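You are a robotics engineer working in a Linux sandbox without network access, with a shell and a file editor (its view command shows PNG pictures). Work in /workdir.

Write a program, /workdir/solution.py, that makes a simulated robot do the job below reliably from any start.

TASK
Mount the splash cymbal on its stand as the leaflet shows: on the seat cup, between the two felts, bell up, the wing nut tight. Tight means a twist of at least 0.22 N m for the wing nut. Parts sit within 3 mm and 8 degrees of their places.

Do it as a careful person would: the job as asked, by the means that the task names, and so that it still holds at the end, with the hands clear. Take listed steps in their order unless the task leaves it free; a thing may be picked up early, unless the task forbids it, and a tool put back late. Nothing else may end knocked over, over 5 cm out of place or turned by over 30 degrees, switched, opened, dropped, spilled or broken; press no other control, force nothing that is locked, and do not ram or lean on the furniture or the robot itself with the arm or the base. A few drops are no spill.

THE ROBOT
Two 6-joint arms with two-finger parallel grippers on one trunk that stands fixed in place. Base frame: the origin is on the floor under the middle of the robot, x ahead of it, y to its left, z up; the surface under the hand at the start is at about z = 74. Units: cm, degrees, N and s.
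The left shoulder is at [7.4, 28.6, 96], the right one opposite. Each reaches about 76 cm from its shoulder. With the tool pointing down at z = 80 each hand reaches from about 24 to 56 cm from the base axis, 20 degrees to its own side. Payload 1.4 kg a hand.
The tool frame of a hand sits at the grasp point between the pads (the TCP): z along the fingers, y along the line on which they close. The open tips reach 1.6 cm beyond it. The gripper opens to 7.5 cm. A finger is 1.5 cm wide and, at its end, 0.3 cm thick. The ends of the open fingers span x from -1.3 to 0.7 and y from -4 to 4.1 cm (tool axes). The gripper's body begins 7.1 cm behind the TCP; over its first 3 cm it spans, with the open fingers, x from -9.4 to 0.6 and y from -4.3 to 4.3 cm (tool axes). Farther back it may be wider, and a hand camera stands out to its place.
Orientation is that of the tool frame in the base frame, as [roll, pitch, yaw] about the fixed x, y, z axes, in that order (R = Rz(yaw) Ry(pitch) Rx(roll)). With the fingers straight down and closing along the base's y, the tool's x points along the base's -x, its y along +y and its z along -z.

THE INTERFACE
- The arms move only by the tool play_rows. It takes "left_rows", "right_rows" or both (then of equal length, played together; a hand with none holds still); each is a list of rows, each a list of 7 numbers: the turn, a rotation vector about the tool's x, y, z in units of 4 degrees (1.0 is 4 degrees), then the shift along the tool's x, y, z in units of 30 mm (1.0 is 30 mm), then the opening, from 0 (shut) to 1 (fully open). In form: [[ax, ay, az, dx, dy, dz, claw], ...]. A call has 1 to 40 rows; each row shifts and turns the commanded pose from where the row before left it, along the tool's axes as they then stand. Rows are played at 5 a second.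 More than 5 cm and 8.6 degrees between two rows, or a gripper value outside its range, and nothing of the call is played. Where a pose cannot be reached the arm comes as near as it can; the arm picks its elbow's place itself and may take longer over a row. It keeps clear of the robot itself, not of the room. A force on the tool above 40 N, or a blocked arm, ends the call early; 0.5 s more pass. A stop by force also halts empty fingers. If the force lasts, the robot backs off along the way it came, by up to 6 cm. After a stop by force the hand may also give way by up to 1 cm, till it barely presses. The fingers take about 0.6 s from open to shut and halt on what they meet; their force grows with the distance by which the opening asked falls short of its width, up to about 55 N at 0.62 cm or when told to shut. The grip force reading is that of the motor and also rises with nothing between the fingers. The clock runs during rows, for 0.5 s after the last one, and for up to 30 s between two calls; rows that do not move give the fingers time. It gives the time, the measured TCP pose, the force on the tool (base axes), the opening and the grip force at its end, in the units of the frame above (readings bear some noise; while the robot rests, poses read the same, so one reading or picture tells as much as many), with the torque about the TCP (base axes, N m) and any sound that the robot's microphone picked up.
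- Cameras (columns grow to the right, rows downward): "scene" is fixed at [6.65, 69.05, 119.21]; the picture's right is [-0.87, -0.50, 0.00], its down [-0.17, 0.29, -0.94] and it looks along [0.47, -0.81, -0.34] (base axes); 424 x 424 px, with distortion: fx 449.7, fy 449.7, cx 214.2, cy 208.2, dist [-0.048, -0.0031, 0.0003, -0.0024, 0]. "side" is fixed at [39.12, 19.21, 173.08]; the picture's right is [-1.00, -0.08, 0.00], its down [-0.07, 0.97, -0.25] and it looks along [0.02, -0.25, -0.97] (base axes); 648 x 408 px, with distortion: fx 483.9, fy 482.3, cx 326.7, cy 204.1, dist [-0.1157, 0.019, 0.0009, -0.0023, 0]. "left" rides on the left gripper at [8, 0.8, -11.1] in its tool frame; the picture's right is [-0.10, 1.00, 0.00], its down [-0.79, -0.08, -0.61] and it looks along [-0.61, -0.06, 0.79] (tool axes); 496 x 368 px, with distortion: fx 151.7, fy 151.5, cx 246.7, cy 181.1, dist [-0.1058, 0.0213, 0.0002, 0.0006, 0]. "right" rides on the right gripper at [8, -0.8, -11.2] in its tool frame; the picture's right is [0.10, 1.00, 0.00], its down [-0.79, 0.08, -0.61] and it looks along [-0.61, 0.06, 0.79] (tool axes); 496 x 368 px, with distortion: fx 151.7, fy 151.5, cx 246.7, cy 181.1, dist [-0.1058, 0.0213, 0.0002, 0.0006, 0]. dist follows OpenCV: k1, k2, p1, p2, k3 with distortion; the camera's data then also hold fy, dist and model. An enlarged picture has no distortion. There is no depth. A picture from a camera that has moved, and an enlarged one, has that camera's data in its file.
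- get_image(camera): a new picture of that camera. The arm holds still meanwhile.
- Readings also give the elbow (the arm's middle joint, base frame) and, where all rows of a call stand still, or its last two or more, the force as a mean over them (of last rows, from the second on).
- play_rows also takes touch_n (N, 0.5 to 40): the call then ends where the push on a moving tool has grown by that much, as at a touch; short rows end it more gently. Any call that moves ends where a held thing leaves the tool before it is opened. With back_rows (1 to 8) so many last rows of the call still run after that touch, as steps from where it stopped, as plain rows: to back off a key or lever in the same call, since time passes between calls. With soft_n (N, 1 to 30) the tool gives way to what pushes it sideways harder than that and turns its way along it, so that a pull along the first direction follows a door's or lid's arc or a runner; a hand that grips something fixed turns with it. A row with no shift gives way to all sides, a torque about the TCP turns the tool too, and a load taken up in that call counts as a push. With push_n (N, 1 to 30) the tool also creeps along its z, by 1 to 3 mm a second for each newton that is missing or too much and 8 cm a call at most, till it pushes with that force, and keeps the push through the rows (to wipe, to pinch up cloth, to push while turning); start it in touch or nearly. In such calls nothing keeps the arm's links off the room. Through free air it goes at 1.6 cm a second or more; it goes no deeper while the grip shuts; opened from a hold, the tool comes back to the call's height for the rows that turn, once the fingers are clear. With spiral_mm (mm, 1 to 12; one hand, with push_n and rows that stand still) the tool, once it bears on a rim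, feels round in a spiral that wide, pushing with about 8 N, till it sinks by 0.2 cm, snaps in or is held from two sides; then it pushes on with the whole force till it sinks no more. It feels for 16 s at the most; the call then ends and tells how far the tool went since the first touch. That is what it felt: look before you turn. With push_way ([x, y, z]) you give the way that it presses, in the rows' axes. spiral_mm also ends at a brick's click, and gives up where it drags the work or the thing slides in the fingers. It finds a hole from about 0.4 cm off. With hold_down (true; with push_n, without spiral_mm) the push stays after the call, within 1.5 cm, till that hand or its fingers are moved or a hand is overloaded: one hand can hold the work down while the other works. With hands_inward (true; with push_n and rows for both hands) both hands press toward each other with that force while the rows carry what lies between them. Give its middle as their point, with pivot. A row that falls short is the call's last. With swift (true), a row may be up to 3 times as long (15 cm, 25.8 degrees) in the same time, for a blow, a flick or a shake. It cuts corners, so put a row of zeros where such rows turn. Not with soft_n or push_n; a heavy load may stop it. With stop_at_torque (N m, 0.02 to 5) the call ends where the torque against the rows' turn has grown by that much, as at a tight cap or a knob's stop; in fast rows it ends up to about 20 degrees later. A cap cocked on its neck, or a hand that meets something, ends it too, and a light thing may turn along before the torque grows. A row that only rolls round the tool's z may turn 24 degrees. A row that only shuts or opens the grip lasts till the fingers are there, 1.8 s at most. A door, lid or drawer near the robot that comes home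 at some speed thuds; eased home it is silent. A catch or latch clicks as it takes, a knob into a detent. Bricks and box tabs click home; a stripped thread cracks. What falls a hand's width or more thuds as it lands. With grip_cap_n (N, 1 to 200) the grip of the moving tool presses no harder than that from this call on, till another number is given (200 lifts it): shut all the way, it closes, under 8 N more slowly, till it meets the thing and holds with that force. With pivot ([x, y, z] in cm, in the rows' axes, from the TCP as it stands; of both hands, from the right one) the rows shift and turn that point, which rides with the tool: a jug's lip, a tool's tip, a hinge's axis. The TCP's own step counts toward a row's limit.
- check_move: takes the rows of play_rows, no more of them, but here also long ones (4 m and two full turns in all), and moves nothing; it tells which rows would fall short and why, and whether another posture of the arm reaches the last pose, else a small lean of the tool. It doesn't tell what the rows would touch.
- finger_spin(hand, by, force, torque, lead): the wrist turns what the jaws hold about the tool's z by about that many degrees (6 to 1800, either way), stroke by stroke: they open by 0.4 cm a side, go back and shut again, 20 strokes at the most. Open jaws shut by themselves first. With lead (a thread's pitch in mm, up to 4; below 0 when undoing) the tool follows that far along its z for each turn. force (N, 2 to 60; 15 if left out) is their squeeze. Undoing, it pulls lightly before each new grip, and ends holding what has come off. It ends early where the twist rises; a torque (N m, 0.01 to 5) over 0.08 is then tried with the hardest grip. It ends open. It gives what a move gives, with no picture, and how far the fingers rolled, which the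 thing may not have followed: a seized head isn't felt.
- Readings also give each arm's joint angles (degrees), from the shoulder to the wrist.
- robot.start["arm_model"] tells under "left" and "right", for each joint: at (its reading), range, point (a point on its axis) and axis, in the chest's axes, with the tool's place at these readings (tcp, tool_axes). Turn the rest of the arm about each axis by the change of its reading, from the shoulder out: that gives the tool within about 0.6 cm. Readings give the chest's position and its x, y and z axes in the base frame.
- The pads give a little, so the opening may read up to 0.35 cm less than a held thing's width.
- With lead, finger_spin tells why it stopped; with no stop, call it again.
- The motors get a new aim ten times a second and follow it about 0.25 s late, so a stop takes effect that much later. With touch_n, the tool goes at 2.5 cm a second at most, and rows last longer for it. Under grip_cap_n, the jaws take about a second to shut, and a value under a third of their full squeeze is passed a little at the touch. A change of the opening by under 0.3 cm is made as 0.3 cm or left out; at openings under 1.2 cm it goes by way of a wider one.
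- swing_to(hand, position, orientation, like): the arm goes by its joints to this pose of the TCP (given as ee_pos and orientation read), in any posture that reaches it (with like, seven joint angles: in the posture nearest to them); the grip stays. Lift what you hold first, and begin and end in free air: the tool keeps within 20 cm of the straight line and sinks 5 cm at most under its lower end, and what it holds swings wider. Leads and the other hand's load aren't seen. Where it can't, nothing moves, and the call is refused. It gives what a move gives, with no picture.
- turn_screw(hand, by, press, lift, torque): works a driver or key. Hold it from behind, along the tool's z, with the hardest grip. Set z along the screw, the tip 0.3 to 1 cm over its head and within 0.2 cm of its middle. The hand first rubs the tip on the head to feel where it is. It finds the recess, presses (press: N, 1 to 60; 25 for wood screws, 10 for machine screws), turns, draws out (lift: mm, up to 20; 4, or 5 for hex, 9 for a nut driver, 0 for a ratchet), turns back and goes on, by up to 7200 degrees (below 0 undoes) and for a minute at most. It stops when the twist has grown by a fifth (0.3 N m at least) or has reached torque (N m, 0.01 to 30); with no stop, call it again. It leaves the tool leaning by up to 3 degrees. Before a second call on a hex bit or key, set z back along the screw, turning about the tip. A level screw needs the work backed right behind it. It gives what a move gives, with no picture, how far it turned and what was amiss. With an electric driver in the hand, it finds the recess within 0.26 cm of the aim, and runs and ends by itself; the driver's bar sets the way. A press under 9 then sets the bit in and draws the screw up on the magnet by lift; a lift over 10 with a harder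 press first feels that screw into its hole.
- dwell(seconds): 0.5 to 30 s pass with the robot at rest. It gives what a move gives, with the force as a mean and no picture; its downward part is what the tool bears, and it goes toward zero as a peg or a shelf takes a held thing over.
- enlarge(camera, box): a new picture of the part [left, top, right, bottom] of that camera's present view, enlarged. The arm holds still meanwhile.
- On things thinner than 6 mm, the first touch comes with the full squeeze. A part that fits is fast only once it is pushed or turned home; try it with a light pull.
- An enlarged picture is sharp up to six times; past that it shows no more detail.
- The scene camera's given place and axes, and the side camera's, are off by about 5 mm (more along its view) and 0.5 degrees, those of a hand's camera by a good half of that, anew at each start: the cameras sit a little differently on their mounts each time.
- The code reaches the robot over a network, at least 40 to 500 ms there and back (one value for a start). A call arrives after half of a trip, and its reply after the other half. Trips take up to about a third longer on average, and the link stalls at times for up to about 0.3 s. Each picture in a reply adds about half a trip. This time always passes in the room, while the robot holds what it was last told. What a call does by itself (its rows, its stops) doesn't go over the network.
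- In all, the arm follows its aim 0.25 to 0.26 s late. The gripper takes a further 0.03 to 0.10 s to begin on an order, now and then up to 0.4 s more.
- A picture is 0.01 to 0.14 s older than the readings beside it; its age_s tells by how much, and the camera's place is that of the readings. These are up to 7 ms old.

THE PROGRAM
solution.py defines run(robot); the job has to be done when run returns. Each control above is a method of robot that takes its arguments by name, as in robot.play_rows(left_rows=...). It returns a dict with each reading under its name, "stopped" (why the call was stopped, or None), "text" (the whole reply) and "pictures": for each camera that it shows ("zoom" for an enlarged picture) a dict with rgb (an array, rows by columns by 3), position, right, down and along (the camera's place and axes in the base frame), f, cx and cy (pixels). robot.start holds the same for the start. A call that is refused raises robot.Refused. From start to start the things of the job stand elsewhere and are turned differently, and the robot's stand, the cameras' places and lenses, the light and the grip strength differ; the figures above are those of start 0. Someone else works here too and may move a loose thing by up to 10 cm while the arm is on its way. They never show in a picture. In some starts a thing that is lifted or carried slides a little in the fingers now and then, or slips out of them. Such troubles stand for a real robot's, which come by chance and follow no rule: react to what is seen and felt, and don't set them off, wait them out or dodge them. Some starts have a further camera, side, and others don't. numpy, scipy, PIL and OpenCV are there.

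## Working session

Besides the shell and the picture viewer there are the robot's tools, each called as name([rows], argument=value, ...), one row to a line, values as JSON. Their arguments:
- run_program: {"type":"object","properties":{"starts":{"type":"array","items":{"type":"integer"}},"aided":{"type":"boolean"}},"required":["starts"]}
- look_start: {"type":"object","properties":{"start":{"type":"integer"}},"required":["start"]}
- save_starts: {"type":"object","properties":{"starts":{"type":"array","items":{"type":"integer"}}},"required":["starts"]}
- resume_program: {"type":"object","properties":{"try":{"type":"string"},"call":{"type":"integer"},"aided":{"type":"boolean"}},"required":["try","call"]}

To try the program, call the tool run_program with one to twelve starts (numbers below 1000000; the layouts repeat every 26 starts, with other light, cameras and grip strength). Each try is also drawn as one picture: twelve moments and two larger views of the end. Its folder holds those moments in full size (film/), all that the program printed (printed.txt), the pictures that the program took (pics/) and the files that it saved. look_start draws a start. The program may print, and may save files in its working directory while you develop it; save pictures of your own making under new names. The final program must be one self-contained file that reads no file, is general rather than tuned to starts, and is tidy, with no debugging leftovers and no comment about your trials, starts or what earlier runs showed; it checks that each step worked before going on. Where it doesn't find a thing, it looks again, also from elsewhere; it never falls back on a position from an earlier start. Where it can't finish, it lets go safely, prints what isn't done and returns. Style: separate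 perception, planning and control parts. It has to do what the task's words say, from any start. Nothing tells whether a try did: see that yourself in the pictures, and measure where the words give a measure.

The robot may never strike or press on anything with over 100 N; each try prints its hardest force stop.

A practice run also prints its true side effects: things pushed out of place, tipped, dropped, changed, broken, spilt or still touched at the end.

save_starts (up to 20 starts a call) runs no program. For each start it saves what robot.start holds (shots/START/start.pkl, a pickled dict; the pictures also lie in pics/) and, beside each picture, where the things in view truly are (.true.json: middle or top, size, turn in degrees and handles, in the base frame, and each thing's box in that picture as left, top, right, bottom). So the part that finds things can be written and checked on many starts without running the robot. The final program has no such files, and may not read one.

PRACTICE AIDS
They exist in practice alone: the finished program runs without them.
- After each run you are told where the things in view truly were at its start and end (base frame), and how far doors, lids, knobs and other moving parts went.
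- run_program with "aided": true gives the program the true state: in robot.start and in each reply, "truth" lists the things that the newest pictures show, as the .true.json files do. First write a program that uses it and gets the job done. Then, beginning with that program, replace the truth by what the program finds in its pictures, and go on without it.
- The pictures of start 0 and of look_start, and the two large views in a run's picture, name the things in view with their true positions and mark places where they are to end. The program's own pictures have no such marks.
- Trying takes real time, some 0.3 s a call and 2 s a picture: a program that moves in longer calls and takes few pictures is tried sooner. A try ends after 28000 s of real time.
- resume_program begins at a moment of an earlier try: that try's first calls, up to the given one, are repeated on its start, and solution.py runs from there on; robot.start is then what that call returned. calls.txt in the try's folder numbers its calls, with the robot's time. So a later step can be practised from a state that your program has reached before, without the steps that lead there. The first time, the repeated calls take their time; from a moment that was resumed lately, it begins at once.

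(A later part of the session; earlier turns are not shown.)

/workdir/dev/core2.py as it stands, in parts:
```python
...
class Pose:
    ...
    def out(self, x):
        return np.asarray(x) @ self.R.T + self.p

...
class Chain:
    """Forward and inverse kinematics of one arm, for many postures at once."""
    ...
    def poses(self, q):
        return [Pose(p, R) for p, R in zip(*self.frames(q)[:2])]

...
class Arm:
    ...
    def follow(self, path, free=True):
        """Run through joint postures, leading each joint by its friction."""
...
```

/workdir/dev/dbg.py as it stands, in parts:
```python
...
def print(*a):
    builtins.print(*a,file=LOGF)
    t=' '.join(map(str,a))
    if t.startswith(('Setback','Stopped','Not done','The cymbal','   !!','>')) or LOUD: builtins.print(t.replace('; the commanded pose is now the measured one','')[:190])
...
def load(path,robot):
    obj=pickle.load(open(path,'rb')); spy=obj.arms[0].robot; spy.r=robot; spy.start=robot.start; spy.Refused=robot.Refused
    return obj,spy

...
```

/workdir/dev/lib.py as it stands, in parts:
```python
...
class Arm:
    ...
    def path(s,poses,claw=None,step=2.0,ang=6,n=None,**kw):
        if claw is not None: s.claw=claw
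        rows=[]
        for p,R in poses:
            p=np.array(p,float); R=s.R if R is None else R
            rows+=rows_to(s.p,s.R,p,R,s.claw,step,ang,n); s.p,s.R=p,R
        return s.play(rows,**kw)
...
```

run_program(starts=[78,79,80,81,82,83,84,85,86,87,88,89], aided=true)

```text
start 78: the program ran to its end; ended at 966 s after 761 calls; force stops 0; side effects: none; picture: runs/048_start78/film.png
truly, at the start (base frame, cm): seat cup middle [40.5, -15.5, 76.7], turned -90.0 degrees; cymbal felt middle [50.0, -15.5, 75.5], turned -90.0 degrees; splash cymbal middle [45.0, 15.0, 80.4], turned -90.0 degrees; cymbal felt middle [47.8, -22.2, 75.5], turned -54.0 degrees; wing nut middle [40.0, -24.0, 76.1], turned -65.0 degrees; cymbal stand middle [45.0, -3.0, 83.3], turned -90.0 degrees; grey parts board middle [45.0, -3.0, 77.8], turned -90.0 degrees
truly, at the end (base frame, cm): seat cup middle [45.2, -3.0, 88.9], turned -118.0 degrees; cymbal felt middle [45.2, -3.1, 88.6], turned -73.0 degrees; splash cymbal middle [45.3, -3.0, 88.7], turned -100.0 degrees; cymbal felt middle [45.3, -2.9, 90.0], turned -48.0 degrees; wing nut middle [45.2, -3.0, 91.9], turned -50.0 degrees; address label middle [41.3, 64.0, 81.5], turned -90.0 degrees; label feeder middle [45.6, 64.0, 77.7], turned -90.0 degrees; cymbal stand middle [45.2, -3.0, 83.3], turned -91.0 degrees
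Setback: the seat cup is not where it was.
   !! 76 ['heard: thud', 'stopped in row 12 (right hand): the held thing left the tool']
Setback: the felt left the fingers.
> lost felt at [ 50.51 -15.9   96.82] w 1.56 from [ 50.21 -15.68  75.51] stand [45.29 -3.07] now [52.5, -15.0, 75.5] yaw-86.0 tilt0 [47.8, -22.2, 75.5] yaw-54.0 tilt0
   !! 287 ['heard: thud', 'stopped in row 14 (right hand): the held thing left the tool']
Setback: the felt left the fingers.
> lost felt at [ 47.72 -22.57  97.56] w 2.16 from [ 47.86 -22.33  75.52] stand [45.31 -2.94] now [45.0, -3.1, 88.6] yaw-72.0 tilt0 [49.1, -22.6, 75.5] yaw-71.0 tilt0
The cymbal is mounted.

start 79: the program ran to its end; ended at 796 s after 606 calls; force stops 0; side effects: none; picture: runs/048_start79/film.png
truly, at the start (base frame, cm): seat cup middle [45.5, -15.5, 76.7], turned -90.0 degrees; cymbal felt middle [55.1, -17.3, 75.5], turned 28.0 degrees; splash cymbal middle [50.0, 15.0, 80.4], turned -90.0 degrees; cymbal felt middle [54.0, -24.0, 75.5], turned -90.0 degrees; wing nut middle [45.0, -24.0, 76.1], turned -65.0 degrees; cymbal stand middle [50.0, -3.0, 83.3], turned -90.0 degrees; grey parts board middle [50.0, -3.0, 77.8], turned -90.0 degrees
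truly, at the end (base frame, cm): seat cup middle [50.2, -2.9, 88.9], turned -81.0 degrees; cymbal felt middle [50.3, -2.9, 88.6], turned 21.0 degrees; splash cymbal middle [50.3, -2.9, 88.7], turned -69.0 degrees; cymbal felt middle [50.3, -2.9, 90.0], turned -69.0 degrees; wing nut middle [50.2, -2.9, 91.9], turned -41.0 degrees; address label middle [46.3, 64.0, 81.5], turned -90.0 degrees; label feeder middle [50.6, 64.0, 77.7], turned -90.0 degrees
The cymbal is mounted.

start 80: the program ran to its end; ended at 964 s after 622 calls; force stops 0; side effects: none; picture: runs/048_start80/film.png
truly, at the start (base frame, cm): seat cup middle [45.5, -10.5, 76.7], turned -90.0 degrees; cymbal felt middle [55.3, -8.7, 75.5], turned 7.0 degrees; splash cymbal middle [50.0, 20.0, 80.4], turned -90.0 degrees; cymbal felt middle [52.5, -18.6, 75.5], turned 59.0 degrees; wing nut middle [45.0, -19.0, 76.1], turned -65.0 degrees; cymbal stand middle [50.0, 2.0, 83.3], turned -90.0 degrees; grey parts board middle [50.0, 2.0, 77.8], turned -90.0 degrees
truly, at the end (base frame, cm): seat cup middle [50.0, 2.0, 88.9], turned -84.0 degrees; cymbal felt middle [50.0, 2.0, 88.6], turned 30.0 degrees; splash cymbal middle [50.1, 2.0, 88.7], turned -91.0 degrees; cymbal felt middle [50.0, 1.9, 90.0], turned 96.0 degrees; wing nut middle [50.0, 2.0, 91.9], turned -43.0 degrees; address label middle [46.3, 69.0, 81.5], turned -90.0 degrees
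The cymbal is mounted.

start 81: the program ran to its end; ended at 1024 s after 655 calls; force stops 0; side effects: none; picture: runs/048_start81/film.png
truly, at the start (base frame, cm): seat cup middle [41.7, -10.3, 76.7], turned -16.0 degrees; cymbal felt middle [50.0, -10.5, 75.5], turned -90.0 degrees; splash cymbal middle [45.0, 20.0, 80.4], turned -90.0 degrees; cymbal felt middle [49.0, -19.0, 75.5], turned -90.0 degrees; wing nut middle [40.0, -19.0, 76.1], turned -65.0 degrees; cymbal stand middle [45.0, 2.0, 83.3], turned -90.0 degrees; grey parts board middle [45.0, 2.0, 77.8], turned -90.0 degrees
truly, at the end (base frame, cm): seat cup middle [45.2, 1.9, 88.9], turned -6.0 degrees; cymbal felt middle [45.2, 1.8, 88.6], turned -81.0 degrees; splash cymbal middle [45.2, 1.8, 88.7], turned -102.0 degrees; cymbal felt middle [45.2, 1.8, 90.0], turned -72.0 degrees; wing nut middle [45.1, 1.9, 91.9], turned -44.0 degrees; address label middle [41.3, 69.0, 81.5], turned -90.0 degrees; label feeder middle [45.6, 69.0, 77.7], turned -90.0 degrees; cymbal stand middle [45.1, 1.9, 83.3], turned -91.0 degrees
The cymbal is mounted.

start 82: the program ran to its end; ended at 1065 s after 729 calls; force stops 0; side effects: none; picture: runs/048_start82/film.png
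truly, at the start (base frame, cm): seat cup middle [39.7, -7.1, 76.7], turned -104.0 degrees; cymbal felt middle [50.0, -5.5, 75.5], turned -90.0 degrees; splash cymbal middle [45.0, 25.0, 80.4], turned -90.0 degrees; cymbal felt middle [47.3, -12.1, 75.5], turned 96.0 degrees; wing nut middle [40.0, -14.0, 76.1], turned -65.0 degrees; cymbal stand middle [45.0, 7.0, 83.3], turned -90.0 degrees; grey parts board middle [45.0, 7.0, 77.8], turned -90.0 degrees
truly, at the end (base frame, cm): seat cup middle [45.0, 7.0, 88.9], turned -95.0 degrees; cymbal felt middle [45.0, 7.0, 88.6], turned -90.0 degrees; splash cymbal middle [45.0, 7.0, 88.7], turned -117.0 degrees; cymbal felt middle [45.0, 6.9, 90.0], turned 161.0 degrees; wing nut middle [45.0, 7.0, 91.9], turned -40.0 degrees; cymbal stand middle [45.0, 7.0, 83.3], turned -91.0 degrees; grey parts board middle [45.0, 7.0, 77.8], turned -90.0 degrees; address label middle [41.3, 74.0, 81.5], turned -90.0 degrees
Setback: the felt is not where it was.
   !! 196 ['heard: thud', 'stopped in row 10 (right hand): the held thing left the tool']
Setback: the felt left the fingers.
> lost felt at [47.15 -1.   96.02] w 1.62 from [ 44.9  -17.06  75.53] stand [45.63  6.16] now [45.0, 7.0, 88.6] yaw-89.0 tilt0 [45.8, -4.2, 76.6] yaw108.0 tilt90
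   !! 298 ['heard: thud', 'stopped in row 17 (right hand): the held thing left the tool']
Setback: the wing nut left the fingers.
> lost wing nut at [ 40.97 -14.93  98.66] w 3.31 from [ 40.74 -14.81  76.06] stand [45.63  6.07] now [40.4, -14.6, 76.1] yaw-83.0 tilt0
The cymbal is mounted.

start 83: the program ran to its end; ended at 889 s after 695 calls; force stops 0; side effects: none; picture: runs/048_start83/film.png
truly, at the start (base frame, cm): seat cup middle [35.5, -5.5, 76.7], turned -90.0 degrees; cymbal felt middle [45.0, -5.5, 75.5], turned -90.0 degrees; splash cymbal middle [40.0, 25.0, 80.4], turned -90.0 degrees; cymbal felt middle [42.5, -11.6, 75.5], turned -135.0 degrees; wing nut middle [35.0, -14.0, 76.1], turned -65.0 degrees; cymbal stand middle [40.0, 7.0, 83.3], turned -90.0 degrees; grey parts board middle [40.0, 7.0, 77.8], turned -90.0 degrees; leaflet middle [69.8, 8.9, 87.3], turned -87.0 degrees
truly, at the end (base frame, cm): seat cup middle [40.1, 6.8, 88.9], turned -90.0 degrees; cymbal felt middle [40.2, 6.8, 88.6], turned -74.0 degrees; splash cymbal middle [40.2, 6.7, 88.7], turned -119.0 degrees; cymbal felt middle [40.1, 6.7, 90.0], turned -120.0 degrees; wing nut middle [40.1, 6.9, 91.9], turned -29.0 degrees; cymbal stand middle [40.1, 6.9, 83.3], turned -91.0 degrees; grey parts board middle [40.0, 6.9, 77.8], turned -90.0 degrees; address label middle [36.3, 74.0, 81.5], turned -90.0 degrees
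   !! 188 ['stopped in row 7 (right hand): the held thing left the tool']
Setback: the felt left the fingers.
> lost felt at [ 43.1  -11.69  79.81] w 1.81 from [ 43.   -11.64  75.53] stand [40.66  6.96] now [40.1, 7.1, 88.6] yaw-73.0 tilt0 [42.6, -11.6, 75.5] yaw-135.0 tilt0
The cymbal is mounted.

start 84: the program ran to its end; ended at 914 s after 689 calls; force stops 0; side effects: none; picture: runs/048_start84/film.png
truly, at the start (base frame, cm): seat cup middle [37.0, -6.3, 76.7], turned -19.0 degrees; cymbal felt middle [45.0, -5.5, 75.5], turned -90.0 degrees; splash cymbal middle [40.0, 25.0, 80.4], turned -90.0 degrees; cymbal felt middle [42.6, -15.4, 75.5], turned 73.0 degrees; wing nut middle [35.0, -14.0, 76.1], turned -65.0 degrees; cymbal stand middle [40.0, 7.0, 83.3], turned -90.0 degrees; grey parts board middle [40.0, 7.0, 77.8], turned -90.0 degrees
truly, at the end (base frame, cm): seat cup middle [40.1, 7.0, 88.9], turned -14.0 degrees; cymbal felt middle [40.1, 7.0, 88.6], turned -67.0 degrees; splash cymbal middle [40.2, 7.0, 88.7], turned -114.0 degrees; cymbal felt middle [40.1, 7.0, 90.0], turned 24.0 degrees; wing nut middle [40.1, 6.9, 91.9], turned -30.0 degrees; cymbal stand middle [40.1, 6.9, 83.3], turned -91.0 degrees; grey parts board middle [40.0, 7.0, 77.8], turned -90.0 degrees; address label middle [36.3, 74.0, 81.5], turned -90.0 degrees
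   !! 203 ['heard: thud', 'stopped in row 10 (right hand): the held thing left the tool']
Setback: the felt left the fingers.
> lost felt at [43.3  -1.46 96.14] w 1.36 from [ 43.27 -14.92  75.54] stand [40.44  7.42] now [40.1, 7.1, 88.6] yaw-66.0 tilt0 [43.7, -4.9, 75.5] yaw76.0 tilt0
The cymbal is mounted.

start 85: the program ran to its end; ended at 1290 s after 878 calls; force stops 0; side effects: none; picture: runs/048_start85/film.png
truly, at the start (base frame, cm): seat cup middle [41.4, -6.7, 76.7], turned 14.0 degrees; cymbal felt middle [50.0, -5.5, 75.5], turned -90.0 degrees; splash cymbal middle [45.0, 25.0, 80.4], turned -90.0 degrees; cymbal felt middle [50.8, -12.1, 75.5], turned -4.0 degrees; wing nut middle [40.0, -14.0, 76.1], turned -65.0 degrees; cymbal stand middle [45.0, 7.0, 83.3], turned -90.0 degrees; grey parts board middle [45.0, 7.0, 77.8], turned -90.0 degrees
truly, at the end (base frame, cm): seat cup middle [45.3, 6.9, 88.9], turned 24.0 degrees; cymbal felt middle [45.3, 6.8, 88.6], turned -99.0 degrees; splash cymbal middle [45.4, 6.8, 88.7], turned -107.0 degrees; cymbal felt middle [45.3, 6.8, 90.0], turned 15.0 degrees; wing nut middle [45.3, 7.0, 91.9], turned -30.0 degrees; cymbal stand middle [45.3, 7.0, 83.3], turned -91.0 degrees; grey parts board middle [45.1, 7.0, 77.8], turned -90.0 degrees
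Setback: the cymbal does not go on the rod.
Setback: the wing nut is not where it was.
The cymbal is mounted.

start 86: the program ran to its end; ended at 969 s after 762 calls; force stops 0; side effects: none; picture: runs/048_start86/film.png
truly, at the start (base frame, cm): seat cup middle [41.3, -10.6, 76.7], turned 149.0 degrees; cymbal felt middle [50.0, -10.5, 75.5], turned -90.0 degrees; splash cymbal middle [45.0, 20.0, 80.4], turned -90.0 degrees; cymbal felt middle [49.0, -19.0, 75.5], turned -90.0 degrees; wing nut middle [40.9, -21.1, 75.8], turned -122.0 degrees; cymbal stand middle [45.0, 2.0, 83.3], turned -90.0 degrees; grey parts board middle [45.0, 2.0, 77.8], turned -90.0 degrees
truly, at the end (base frame, cm): seat cup middle [45.2, 1.9, 88.9], turned 151.0 degrees; cymbal felt middle [45.1, 1.8, 88.6], turned -83.0 degrees; splash cymbal middle [45.2, 1.8, 88.7], turned -98.0 degrees; cymbal felt middle [45.2, 1.8, 90.0], turned -62.0 degrees; wing nut middle [45.2, 1.9, 91.9], turned 137.0 degrees; address label middle [41.3, 69.0, 81.5], turned -90.0 degrees; label feeder middle [45.6, 69.0, 77.7], turned -90.0 degrees
The cymbal is mounted.

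start 87: the program ran to its end; ended at 995 s after 710 calls; force stops 0; side effects: none; picture: runs/048_start87/film.png
truly, at the start (base frame, cm): seat cup middle [45.5, -10.5, 76.7], turned -90.0 degrees; cymbal felt middle [55.0, -10.5, 75.5], turned -90.0 degrees; splash cymbal middle [50.0, 20.0, 80.4], turned -90.0 degrees; cymbal felt middle [52.2, -18.7, 75.5], turned -63.0 degrees; wing nut middle [45.0, -19.0, 76.1], turned -65.0 degrees; cymbal stand middle [50.0, 2.0, 83.3], turned -90.0 degrees; grey parts board middle [50.0, 2.0, 77.8], turned -90.0 degrees
truly, at the end (base frame, cm): seat cup middle [50.2, 1.9, 88.9], turned -82.0 degrees; cymbal felt middle [50.2, 1.8, 88.6], turned -77.0 degrees; splash cymbal middle [50.2, 1.8, 88.7], turned -73.0 degrees; cymbal felt middle [50.2, 1.8, 90.0], turned -111.0 degrees; wing nut middle [50.2, 1.9, 91.9], turned -38.0 degrees; address label middle [46.3, 69.0, 81.5], turned -90.0 degrees
Setback: the felt is not where it was.
The cymbal is mounted.

start 88: the program ran to its end; ended at 1148 s after 684 calls; force stops 0; side effects: none; picture: runs/048_start88/film.png
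truly, at the start (base frame, cm): seat cup middle [40.5, -15.5, 76.7], turned -90.0 degrees; cymbal felt middle [50.0, -15.5, 75.5], turned -90.0 degrees; splash cymbal middle [45.0, 15.0, 80.4], turned -90.0 degrees; cymbal felt middle [49.0, -24.0, 75.5], turned -90.0 degrees; wing nut middle [40.5, -23.4, 75.8], turned 112.0 degrees; cymbal stand middle [45.0, -3.0, 83.3], turned -90.0 degrees; grey parts board middle [45.0, -3.0, 77.8], turned -90.0 degrees
truly, at the end (base frame, cm): seat cup middle [45.2, -3.0, 88.9], turned -81.0 degrees; cymbal felt middle [45.3, -3.0, 88.6], turned -87.0 degrees; splash cymbal middle [45.3, -3.0, 88.7], turned -102.0 degrees; cymbal felt middle [45.2, -3.0, 90.0], turned -67.0 degrees; wing nut middle [45.2, -3.0, 91.9], turned 135.0 degrees; address label middle [41.3, 64.0, 81.5], turned -90.0 degrees; label feeder middle [45.6, 64.0, 77.7], turned -90.0 degrees; cymbal stand middle [45.2, -3.0, 83.3], turned -91.0 degrees
The cymbal is mounted.

start 89: the program ran to its end; ended at 1005 s after 661 calls; force stops 0; side effects: none; picture: runs/048_start89/film.png
truly, at the start (base frame, cm): seat cup middle [44.3, -19.3, 76.7], turned -155.0 degrees; cymbal felt middle [55.0, -20.5, 75.5], turned -90.0 degrees; splash cymbal middle [50.0, 10.0, 80.4], turned -90.0 degrees; cymbal felt middle [54.0, -29.0, 75.5], turned -90.0 degrees; wing nut middle [45.0, -29.0, 76.1], turned -65.0 degrees; cymbal stand middle [50.0, -8.0, 83.3], turned -90.0 degrees; grey parts board middle [50.0, -8.0, 77.8], turned -90.0 degrees
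truly, at the end (base frame, cm): seat cup middle [50.1, -8.0, 88.9], turned -138.0 degrees; cymbal felt middle [50.2, -8.0, 88.6], turned -76.0 degrees; splash cymbal middle [50.2, -8.0, 88.7], turned -69.0 degrees; cymbal felt middle [50.2, -8.0, 90.0], turned -62.0 degrees; wing nut middle [50.1, -8.0, 91.9], turned -53.0 degrees; address label middle [46.3, 59.0, 81.5], turned -90.0 degrees; label feeder middle [50.6, 59.0, 77.7], turned -90.0 degrees; cymbal stand middle [50.1, -8.0, 83.3], turned -91.0 degrees; grey parts board middle [50.0, -8.0, 77.8], turned -90.0 degrees
Setback: the seat cup is not where it was.
The cymbal is mounted.
```

```bash
cd /workdir && grep -v saved runs/048_start85/log.txt | grep -n "cymbal \|sink\|lower\|Setback\|take" | cut -c1-150 | sed -n 5,60p; for s in 78 79 83 84 85 89; do echo "== $s"; grep "screw" runs/048_start$s/log.txt | cut -c1-200 | awk '{print $1,$3,$4,$5,$8,$11,$(NF-6),$(NF-5),$(NF-4),$(NF-3),$(NF-2),$(NF-1)}' | tail -4;  grep "screw" runs/048_start$s/log.txt | tail -1 | cut -c1-130; done
```

```text
24:#109 lower True az43 l33 F [2.8, 1.8, 1.6] w 3.05
27:#121 confirm cymbal l az-50 l85 True 0.96 [-0.15 -0.04  0.02] t0 [array([0.39, 0.78], dtype=float32)]
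28:#126 take True w 0.19 F [1.8, 0.3, -0.5] off [0.02 0.04 0.1 ]
30:#137 gauge cymbal True 0.74 rod 0.68 hole [ 0.18 -0.24  2.48] t5.4 y-14 d [ 0.19 -0.14  0.21] | truth [45.2, 6.9, 93.7] y-105.0 t5 tint [0.36 0.66]
31:#147 gauge cymbal True 0.91 rod 0.68 hole [-0.22 -0.22  0.41] t4.9 y-14 d [-0.08 -0.13 -0.01] | truth [44.9, 7.0, 91.6] y-105.0 t5 tint [0.34 0.79]
32:#158 gauge cymbal True 0.93 rod 0.65 hole [0.11 0.05 0.49] t5.2 y-14 d [ 0.05 -0.02 -0.03] | truth [45.2, 7.2, 91.7] y-105.0 t5 tint [0.34 0.76] [0
33:#177 sink -1.9 16 False
34:#177 lower False az-66 l85 F [-2.3, 0.9, 1.7] w 0.16
35:#187 gauge cymbal True 0.93 rod 0.65 hole [-0.01 -0.07  0.45] t5.0 y-15 d [-0.02 -0.11 -0.08] | truth [45.1, 7.1, 91.6] y-106.0 t5 tint [0.35 0.78]
36:#209 sink -1.9 19 False
37:#209 lower False az-67 l86 F [-2.6, 0.1, 1.4] w 0.16
38:#219 gauge cymbal True 0.91 rod 0.66 hole [-0.03 -0.02  0.54] t5.3 y-15 d [ 0.02 -0.   -0.08] | truth [45.1, 7.2, 91.7] y-106.0 t5 tint [0.35 0.76]
39:#240 sink -1.9 18 False
40:#240 lower False az-66 l85 F [-1.5, 0.4, 0.1] w 0.16
41:#251 gauge cymbal True 0.89 rod 0.64 hole [ 0.05 -0.03  0.55] t4.8 y-14 d [-0.04  0.03  0.01] | truth [45.2, 7.2, 91.7] y-105.0 t5 tint [0.35 0.75]
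42:#272 sink -1.9 18 False
43:#272 lower False az-65 l85 F [-1.5, 0.5, 0.5] w 0.16
44:#285 gauge cymbal True 0.93 rod 0.63 hole [0.09 0.03 0.78] t5.3 y-13 d [ 0.06 -0.03 -0.02] | truth [45.2, 7.2, 92.0] y-105.0 t5 tint [0.34 0.74] [0
45:#307 sink -1.9 19 False
46:#307 lower False az-65 l86 F [-1.6, 0.1, 2.5] w 0.16
47:#317 gauge cymbal True 0.88 rod 0.65 hole [ 0.08 -0.02  0.48] t4.9 y-14 d [-0.01 -0.03 -0.05] | truth [45.2, 7.2, 91.7] y-105.0 t5 tint [0.34 0.77]
48:#336 sink -1.9 16 False
49:#336 lower False az-65 l85 F [-1.8, 0.4, 1.9] w 0.16
50:Setback: the cymbal does not go on the rod.
53:#352 find cymbal l True 0.97 [0.37 0.63] [45.6  25.43 80.37] t0 y2 | truth [45.2, 25.3, 80.4] y-90.0 t0
54:#357 confirm cymbal l az-50 l85 True 0.97 [ 0.15 -0.02 -0.04] t0 [array([0.38, 0.78], dtype=float32)]
55:#361 take True w 0.19 F [0.6, 0.4, 0.6] off [ 0.01 -0.01  0.08]
56:#372 gauge cymbal True 0.75 rod 0.66 hole [-0.18 -0.08  2.63] t4.8 y-12 d [-0.07 -0.11  0.43] | truth [44.9, 7.1, 93.8] y-106.0 t5 tint [0.35 0.68]
57:#382 gauge cymbal True 0.88 rod 0.68 hole [-0.05 -0.14  0.37] t5.2 y-12 d [ 0.04 -0.13 -0.  ] | truth [45.1, 7.1, 91.5] y-106.0 t5 tint [0.36 0.77]
58:#393 gauge cymbal True 0.98 rod 0.70 hole [ 0.1   0.08 -2.45] t4.7 y-13 d [-0.03  0.08 -0.13] | truth [45.2, 7.1, 88.8] y-106.0 t5 tint [0.38 0.82]
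59:#393 lower True az-65 l84 F [-3.0, 0.1, -0.1] w 0.19
61:#402 gauge cymbal True 0.93 rod 0.78 hole [-0.02 -0.06 -2.45] t0.0 y-12 d [0.03 0.01 0.16] | truth [45.1, 7.1, 88.7] y-106.0 t0 tint [0.38 0.82] [0
63:#412 take True w 3.32 F [2.1, 0.6, 0.4] off [0.11 0.05 0.1 ]
66:#436 sink -1.6 4 True
68:#440 lower True az44 l32 F [-0.2, 0.3, 3.1] w 3.32
72:Setback: the wing nut is not where it was.
74:#461 take True w 4.48 F [0.2, -0.6, 1.0] off [-0.02  0.04 -0.01]
79:#488 lower True az94 l41 F [3.6, 1.3, -0.1] w 4.48
133:The cymbal is mounted.
== 78
#711 r False az81 az-11 1.77 lat 3.1 [45.1, -3.0, 83.3] yaw-91.0
#726 r False az78 az-12 4.45 lat 4.2 [45.1, -3.0, 83.3] yaw-91.0
#740 r False az77 az-13 1.77 lat 3.9 [45.2, -3.0, 83.3] yaw-91.0
#753 r True az82 az40 4.45 lat 2.0 [45.2, -3.0, 83.3] yaw-91.0
#753 screw r True az82 l33 -> az40 l34 w 4.45 T [-0.05  0.12  0.28  0.31  0.44  0.56] Fz 12.3 lat 2.0 [45.2, -3.0, 83.3] yaw-91.0 
== 79
#556 r False az76 az-15 1.78 lat 4.5 [50.1, -2.9, 83.3] yaw-91.0
#571 r False az76 az-15 4.46 lat 6.3 [50.2, -2.9, 83.3] yaw-91.0
#586 r False az76 az-14 1.78 lat 3.7 [50.2, -2.9, 83.3] yaw-91.0
#598 r True az75 az49 4.46 lat 1.2 [50.2, -2.9, 83.3] yaw-91.0
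#598 screw r True az75 l33 -> az49 l34 w 4.46 T [0.02 0.23 0.32 0.47] Fz 13.0 lat 1.2 [50.2, -2.9, 83.3] yaw-91.0 tilt0
== 83
#639 l False az11 az-80 4.48 lat 4.4 [40.1, 6.9, 83.4] yaw-91.0
#655 l False az10 az-80 1.78 lat 3.4 [40.1, 6.9, 83.3] yaw-91.0
#670 l False az10 az-79 4.48 lat 3.7 [40.1, 6.9, 83.3] yaw-91.0
#686 l True az12 az-56 1.66 lat 2.5 [40.1, 6.9, 83.4] yaw-91.0
#686 screw l True az12 l33 -> az-56 l32 w 1.66 T [-0.01  0.14  0.21  0.11  0.22  0.39  0.44  0.63] Fz 15.5 lat 2.5 [40.1, 6.9, 83.
== 84
#640 r False az97 az5 1.76 lat 2.9 [40.1, 6.9, 83.3] yaw-91.0
#654 r False az93 az6 4.45 lat 3.9 [40.1, 6.9, 83.3] yaw-91.0
#670 r False az98 az7 1.76 lat 2.5 [40.1, 6.9, 83.3] yaw-91.0
#681 r True az96 az61 4.45 lat 2.3 [40.1, 6.9, 83.3] yaw-91.0
#681 screw r True az96 l33 -> az61 l33 w 4.45 T [0.03 0.11 0.32 0.38 0.46] Fz 13.5 lat 2.3 [40.1, 6.9, 83.3] yaw-91.0 tilt0
== 85
#824 l False az14 az-77 4.46 lat 4.1 [45.3, 7.0, 83.3] yaw-91.0
#839 l False az14 az-77 1.78 lat 3.5 [45.3, 7.0, 83.3] yaw-91.0
#854 l False az16 az-76 4.46 lat 2.9 [45.3, 7.0, 83.3] yaw-91.0
#869 l True az13 az-56 1.67 lat 3.3 [45.3, 7.0, 83.3] yaw-91.0
#869 screw l True az13 l33 -> az-56 l32 w 1.67 T [ 0.    0.11  0.16 -0.01  0.32  0.43  0.42  0.54] Fz 14.7 lat 3.3 [45.3, 7.0, 83.
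== 89
#613 r False az73 az-17 1.77 lat 2.1 [50.1, -8.0, 83.3] yaw-91.0
#627 r False az74 az-15 4.44 lat 3.6 [50.1, -8.0, 83.3] yaw-91.0
#641 r False az73 az-16 1.77 lat 2.0 [50.1, -8.0, 83.3] yaw-91.0
#653 r True az77 az41 4.44 lat 2.7 [50.1, -8.0, 83.3] yaw-91.0
#653 screw r True az77 l33 -> az41 l34 w 4.44 T [-0.07  0.09  0.33  0.38  0.46] Fz 12.9 lat 2.7 [50.1, -8.0, 83.3] yaw-91.0 tilt0
```

```bash
cd /workdir && cat > dev/t_sink.py <<'E'
import pickle,sys,numpy as np
sys.path.insert(0,'dev')
from core2 import *
np.set_printoptions(precision=2,suppress=True,linewidth=200)
run,a,b=sys.argv[1],int(sys.argv[2]),int(sys.argv[3])
st=pickle.load(open('shots/7/start.pkl','rb')); C={s:Chain(st,s) for s in('left','right')}
p0=None
for f in pickle.load(open(f'runs/{run}/follow.pkl','rb')):
    if a<=f['n']<=b:
        ch=C[f['side']]; P=ch.poses(f['q'])[0]; G=ch.poses(f['path'][-1])[0]; A=ch.poses(f['aim'])[0]
        h=lambda X:X.out([-6.28,0,0]) if f['load']=='cymbal' else X.p
        p0=h(P) if p0 is None else p0
        print(f['n'],f['side'][0],'free' if f['free'] else 'TOUCH','at',h(P)-p0,'goal',h(G)-p0,'aim',h(A)-p0,'F',f['F'],'T',f['T'],'dq',np.degrees(f['path'][-1]-f['q']))
E
python3 dev/t_sink.py 048_start85 152 178; python3 dev/t_sink.py 048_start85 376 390; grep -h "sink" runs/039*/log.txt runs/048*/log.txt | awk '{print $3,$4,$5}' | sort | uniq -c
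```

```text
152 l free at [0. 0. 0.] goal [-0.08 -0.1  -0.05] aim [0.36 0.05 0.33] F [-2.4, 0.1, -0.5] T [0.03, -0.09, 0.04] dq [ 0.11  0.17  0.16 -0.65 -0.02  0.46]
159 l TOUCH at [-0.15 -0.13 -0.44] goal [-0.12 -0.05 -0.44] aim [-0.16 -0.16 -0.57] F [0.7, 0.4, -1.2] T [0.04, -0.11, -0.03] dq [-0.08  0.12  0.03 -0.42  0.03  0.22]
160 l TOUCH at [-0.18 -0.03 -1.21] goal [-0.11 -0.08 -1.12] aim [ 0.15 -0.06 -0.76] F [-2.1, 0.3, 0.2] T [0.04, -0.09, 0.01] dq [ 0.08  0.   -0.17 -0.05  0.09  0.16]
161 l TOUCH at [ 0.02 -0.22 -1.43] goal [-0.11 -0.1  -1.8 ] aim [ 0.22 -0.23 -1.47] F [-1.4, 0.5, -0.3] T [0.04, -0.07, 0.01] dq [-0.1   0.09  0.38  0.32  0.18 -0.36]
162 l TOUCH at [ 0.19 -0.15 -1.36] goal [-0.09 -0.15 -2.47] aim [ 0.35 -0.02 -2.16] F [-1.9, 0.5, 1.1] T [-0.03, 0.01, 0.01] dq [ 0.11  0.57  0.53  1.24  0.5  -0.94]
163 l free at [-0.05 -0.27 -1.24] goal [ 0.1  -0.16 -0.86] aim [ 0.19 -0.27  0.31] F [0.6, -0.1, -2.1] T [-0.01, -0.11, -0.02] dq [-0.12 -0.37 -0.08 -0.09  0.1   0.12]
164 l free at [ 0.12 -0.18 -0.83] goal [ 0.1  -0.17 -0.86] aim [ 0.72 -0.01  1.12] F [-0.3, 0.1, -2.9] T [0.07, -0.12, 0.01] dq [ 0.04 -0.16  0.19  0.24  0.29 -0.37]
165 l TOUCH at [ 0.21 -0.38 -1.39] goal [ 0.09 -0.17 -2.48] aim [ 0.48 -0.24 -1.99] F [-1.2, -0.6, 2.9] T [-0.05, 0.09, 0.03] dq [-0.1   0.56  0.39  1.44  0.69 -1.  ]
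166 l free at [-0.35 -0.13 -0.94] goal [-0.24 -0.19 -0.88] aim [-0.01 -0.01  0.43] F [2.4, -0.4, -3.6] T [0.02, -0.09, 0.0] dq [ 0.08 -0.1  -0.34  0.75  0.07 -0.31]
167 l free at [-0.22 -0.27 -0.75] goal [-0.24 -0.2  -0.89] aim [ 0.32 -0.32  0.92] F [-0.1, -0.6, -1.8] T [0.04, -0.05, -0.02] dq [-0.09  0.07  0.03  0.23 -0.06 -0.14]
168 l TOUCH at [-0.07 -0.3  -1.27] goal [-0.25 -0.2  -2.5 ] aim [ 0.11 -0.15 -2.  ] F [-1.9, 0.1, 1.1] T [0.02, 0.01, 0.01] dq [ 0.    1.04  0.36  0.45  0.55 -0.34]
169 l free at [-0.02 -0.09 -0.75] goal [ 0.02 -0.06 -0.78] aim [0.29 0.12 0.51] F [1.7, -0.6, -3.2] T [0.02, -0.09, -0.01] dq [-0.06  0.3  -0.15 -0.46 -0.15  0.08]
170 l TOUCH at [ 0.14 -0.15 -1.49] goal [ 0.01 -0.07 -2.5 ] aim [ 0.37  0.01 -2.04] F [-2.1, -1.1, 1.5] T [0.0, -0.01, 0.02] dq [-0.05  0.85  0.11  0.88  0.25 -1.33]
171 l free at [-0.11 -0.31 -1.33] goal [-0.15 -0.37 -0.9 ] aim [ 0.06 -0.42  0.37] F [1.1, -0.2, -2.9] T [0.05, -0.1, -0.03] dq [ 0.09 -0.74  0.27  0.22  0.13 -0.07]
172 l free at [-0.05 -0.29 -0.85] goal [-0.15 -0.37 -0.9 ] aim [ 0.04 -0.45  0.56] F [1.8, -0.3, -1.7] T [0.05, -0.1, -0.04] dq [ 0.13 -0.12  0.23  0.11  0.15 -0.09]
173 l TOUCH at [ 0.11 -0.39 -1.26] goal [-0.16 -0.37 -2.51] aim [ 0.25 -0.5  -1.88] F [-1.0, -0.2, 1.4] T [-0.02, 0.05, 0.02] dq [ 0.07  0.89  0.41  0.92  0.39 -0.61]
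174 l free at [-0.15 -0.1  -0.8 ] goal [-0.15 -0.08 -0.78] aim [0.18 0.11 0.64] F [1.3, -0.6, -2.3] T [0.03, -0.05, -0.04] dq [-0.02 -0.21 -0.06  0.74 -0.04 -0.49]
175 l TOUCH at [ 0.04 -0.21 -1.2 ] goal [-0.16 -0.09 -2.51] aim [ 0.21 -0.03 -1.85] F [-0.4, -0.9, 1.8] T [-0.01, 0.0, 0.0] dq [-0.04  1.31  0.37 -0.12  0.47  0.03]
176 l free at [ 0.03 -0.38 -0.66] goal [ 0.03 -0.38 -0.74] aim [ 0.21 -0.46  0.69] F [2.6, -0.8, -3.2] T [0.05, -0.13, 0.0] dq [-0.01  0.26  0.   -0.52 -0.06  0.09]
177 l TOUCH at [ 0.15 -0.56 -1.37] goal [ 0.02 -0.38 -2.51] aim [ 0.3  -0.57 -1.91] F [-2.3, 0.9, 1.7] T [-0.02, -0.03, 0.0] dq [-0.08  1.24  0.41 -0.59  0.61 -0.15]
178 l TOUCH at [ 0.06 -0.35  1.04] goal [ 0.01 -0.36  0.9 ] aim [ 0.08 -0.28  2.35] F [1.5, -0.3, -2.2] T [0.05, -0.07, 0.02] dq [ 0.01  0.1   0.06  0.01 -0.06  0.34]
376 l free at [0. 0. 0.] goal [0.01 0.   0.09] aim [ 0.08  0.   -0.03] F [0.1, -0.1, -0.6] T [0.03, -0.07, -0.02] dq [-0.   -0.15  0.    0.09  0.01  0.32]
383 l TOUCH at [ 0.02  0.07 -0.12] goal [ 0.04  0.13 -0.3 ] aim [0.34 0.02 0.11] F [-1.2, -0.5, -0.2] T [0.01, -0.1, 0.02] dq [-0.07  0.47 -0.01 -0.78 -0.    0.34]
384 l TOUCH at [-0.05  0.07 -1.05] goal [ 0.05  0.11 -0.97] aim [ 0.35 -0.   -0.57] F [-0.6, 0.8, -0.9] T [0.07, -0.07, 0.02] dq [-0.05  0.16 -0.17 -0.46 -0.02  0.29]
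385 l TOUCH at [ 0.03  0.02 -1.68] goal [ 0.05  0.08 -1.65] aim [ 0.35 -0.03 -1.26] F [-0.5, 1.0, -0.6] T [0.05, -0.07, 0.03] dq [-0.09  0.11  0.03 -0.51 -0.06  0.28]
386 l TOUCH at [ 0.03  0.02 -2.32] goal [ 0.05  0.06 -2.33] aim [ 0.35 -0.05 -1.94] F [-0.9, 0.7, 0.1] T [0.05, -0.08, 0.01] dq [-0.07  0.22 -0.08 -0.51 -0.11  0.26]
387 l TOUCH at [ 0.08  0.01 -2.69] goal [ 0.05  0.06 -3.01] aim [ 0.35 -0.05 -2.63] F [-3.0, 0.1, -0.1] T [0.04, -0.09, -0.01] dq [-0.06  0.47 -0.08 -0.12 -0.07  0.07]
      2 -0.6 6 True
      1 -0.6 7 True
      1 -1.2 13 True
      1 -1.2 6 True
      1 -1.2 7 True
      2 -1.6 13 True
      1 -1.6 16 True
      1 -1.6 3 True
      4 -1.6 4 True
      1 -1.6 7 True
      1 -1.9 13 True
      2 -1.9 16 False
      1 -1.9 16 True
      5 -1.9 18 False
      4 -1.9 19 False
      3 -1.9 6 True
      3 -1.9 7 True
      1 -1.9 9 True
```

```bash
cd /workdir; ls; ls dev; wc -l src/*.py; ls runs | tail -5; awk 'length>120' src/*.py | head
```

```text
dev
pics
runs
shots
solution.py
src
start0
__pycache__
ba.py
ba2.py
ba22.pkl
build.py
core.py
core2.py
cymreach.py
dbg.py
dims.py
ed.py
err.py
err2.py
err3.py
fing.py
holdreach.py
kin.py
lib.py
lib2.py
mont.py
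ov.py
reach.py
reg0.py
res.sh
shapes.py
src_028
src_029
src_032
src_039
src_047
src_old
swreach.py
t.py
t_base.py
t_body.py
t_body2.py
t_col.py
t_cy.py
t_drift.py
t_flip.py
t_fr.py
t_fr2.py
t_hit.py
t_miss.py
t_miss2.py
t_nutmap.py
t_peg.py
t_plan.py
t_right.py
t_sink.py
t_sp.py
t_spots.py
t_trunk.py
t_trunk2.py
vis.py
x_base.py
x_body.py
x_cfg.py
x_cup.py
x_cym.py
x_cym2.py
x_cymview.py
x_drop.py
x_felt.py
x_find.py
x_last.py
x_motion.py
x_nut.py
x_nutup.py
x_off.py
x_res.py
x_short.py
x_state.py
x_top.py
x_trunk.py
x_turn.py
x_turn2.py
  106 src/a_geometry.py
  264 src/b_shapes.py
  172 src/c_fitting.py
  337 src/d_scene.py
  354 src/e_planning.py
  251 src/f_arm.py
  347 src/g_job.py
 1831 total
048_start85
048_start86
048_start87
048_start88
048_start89
```

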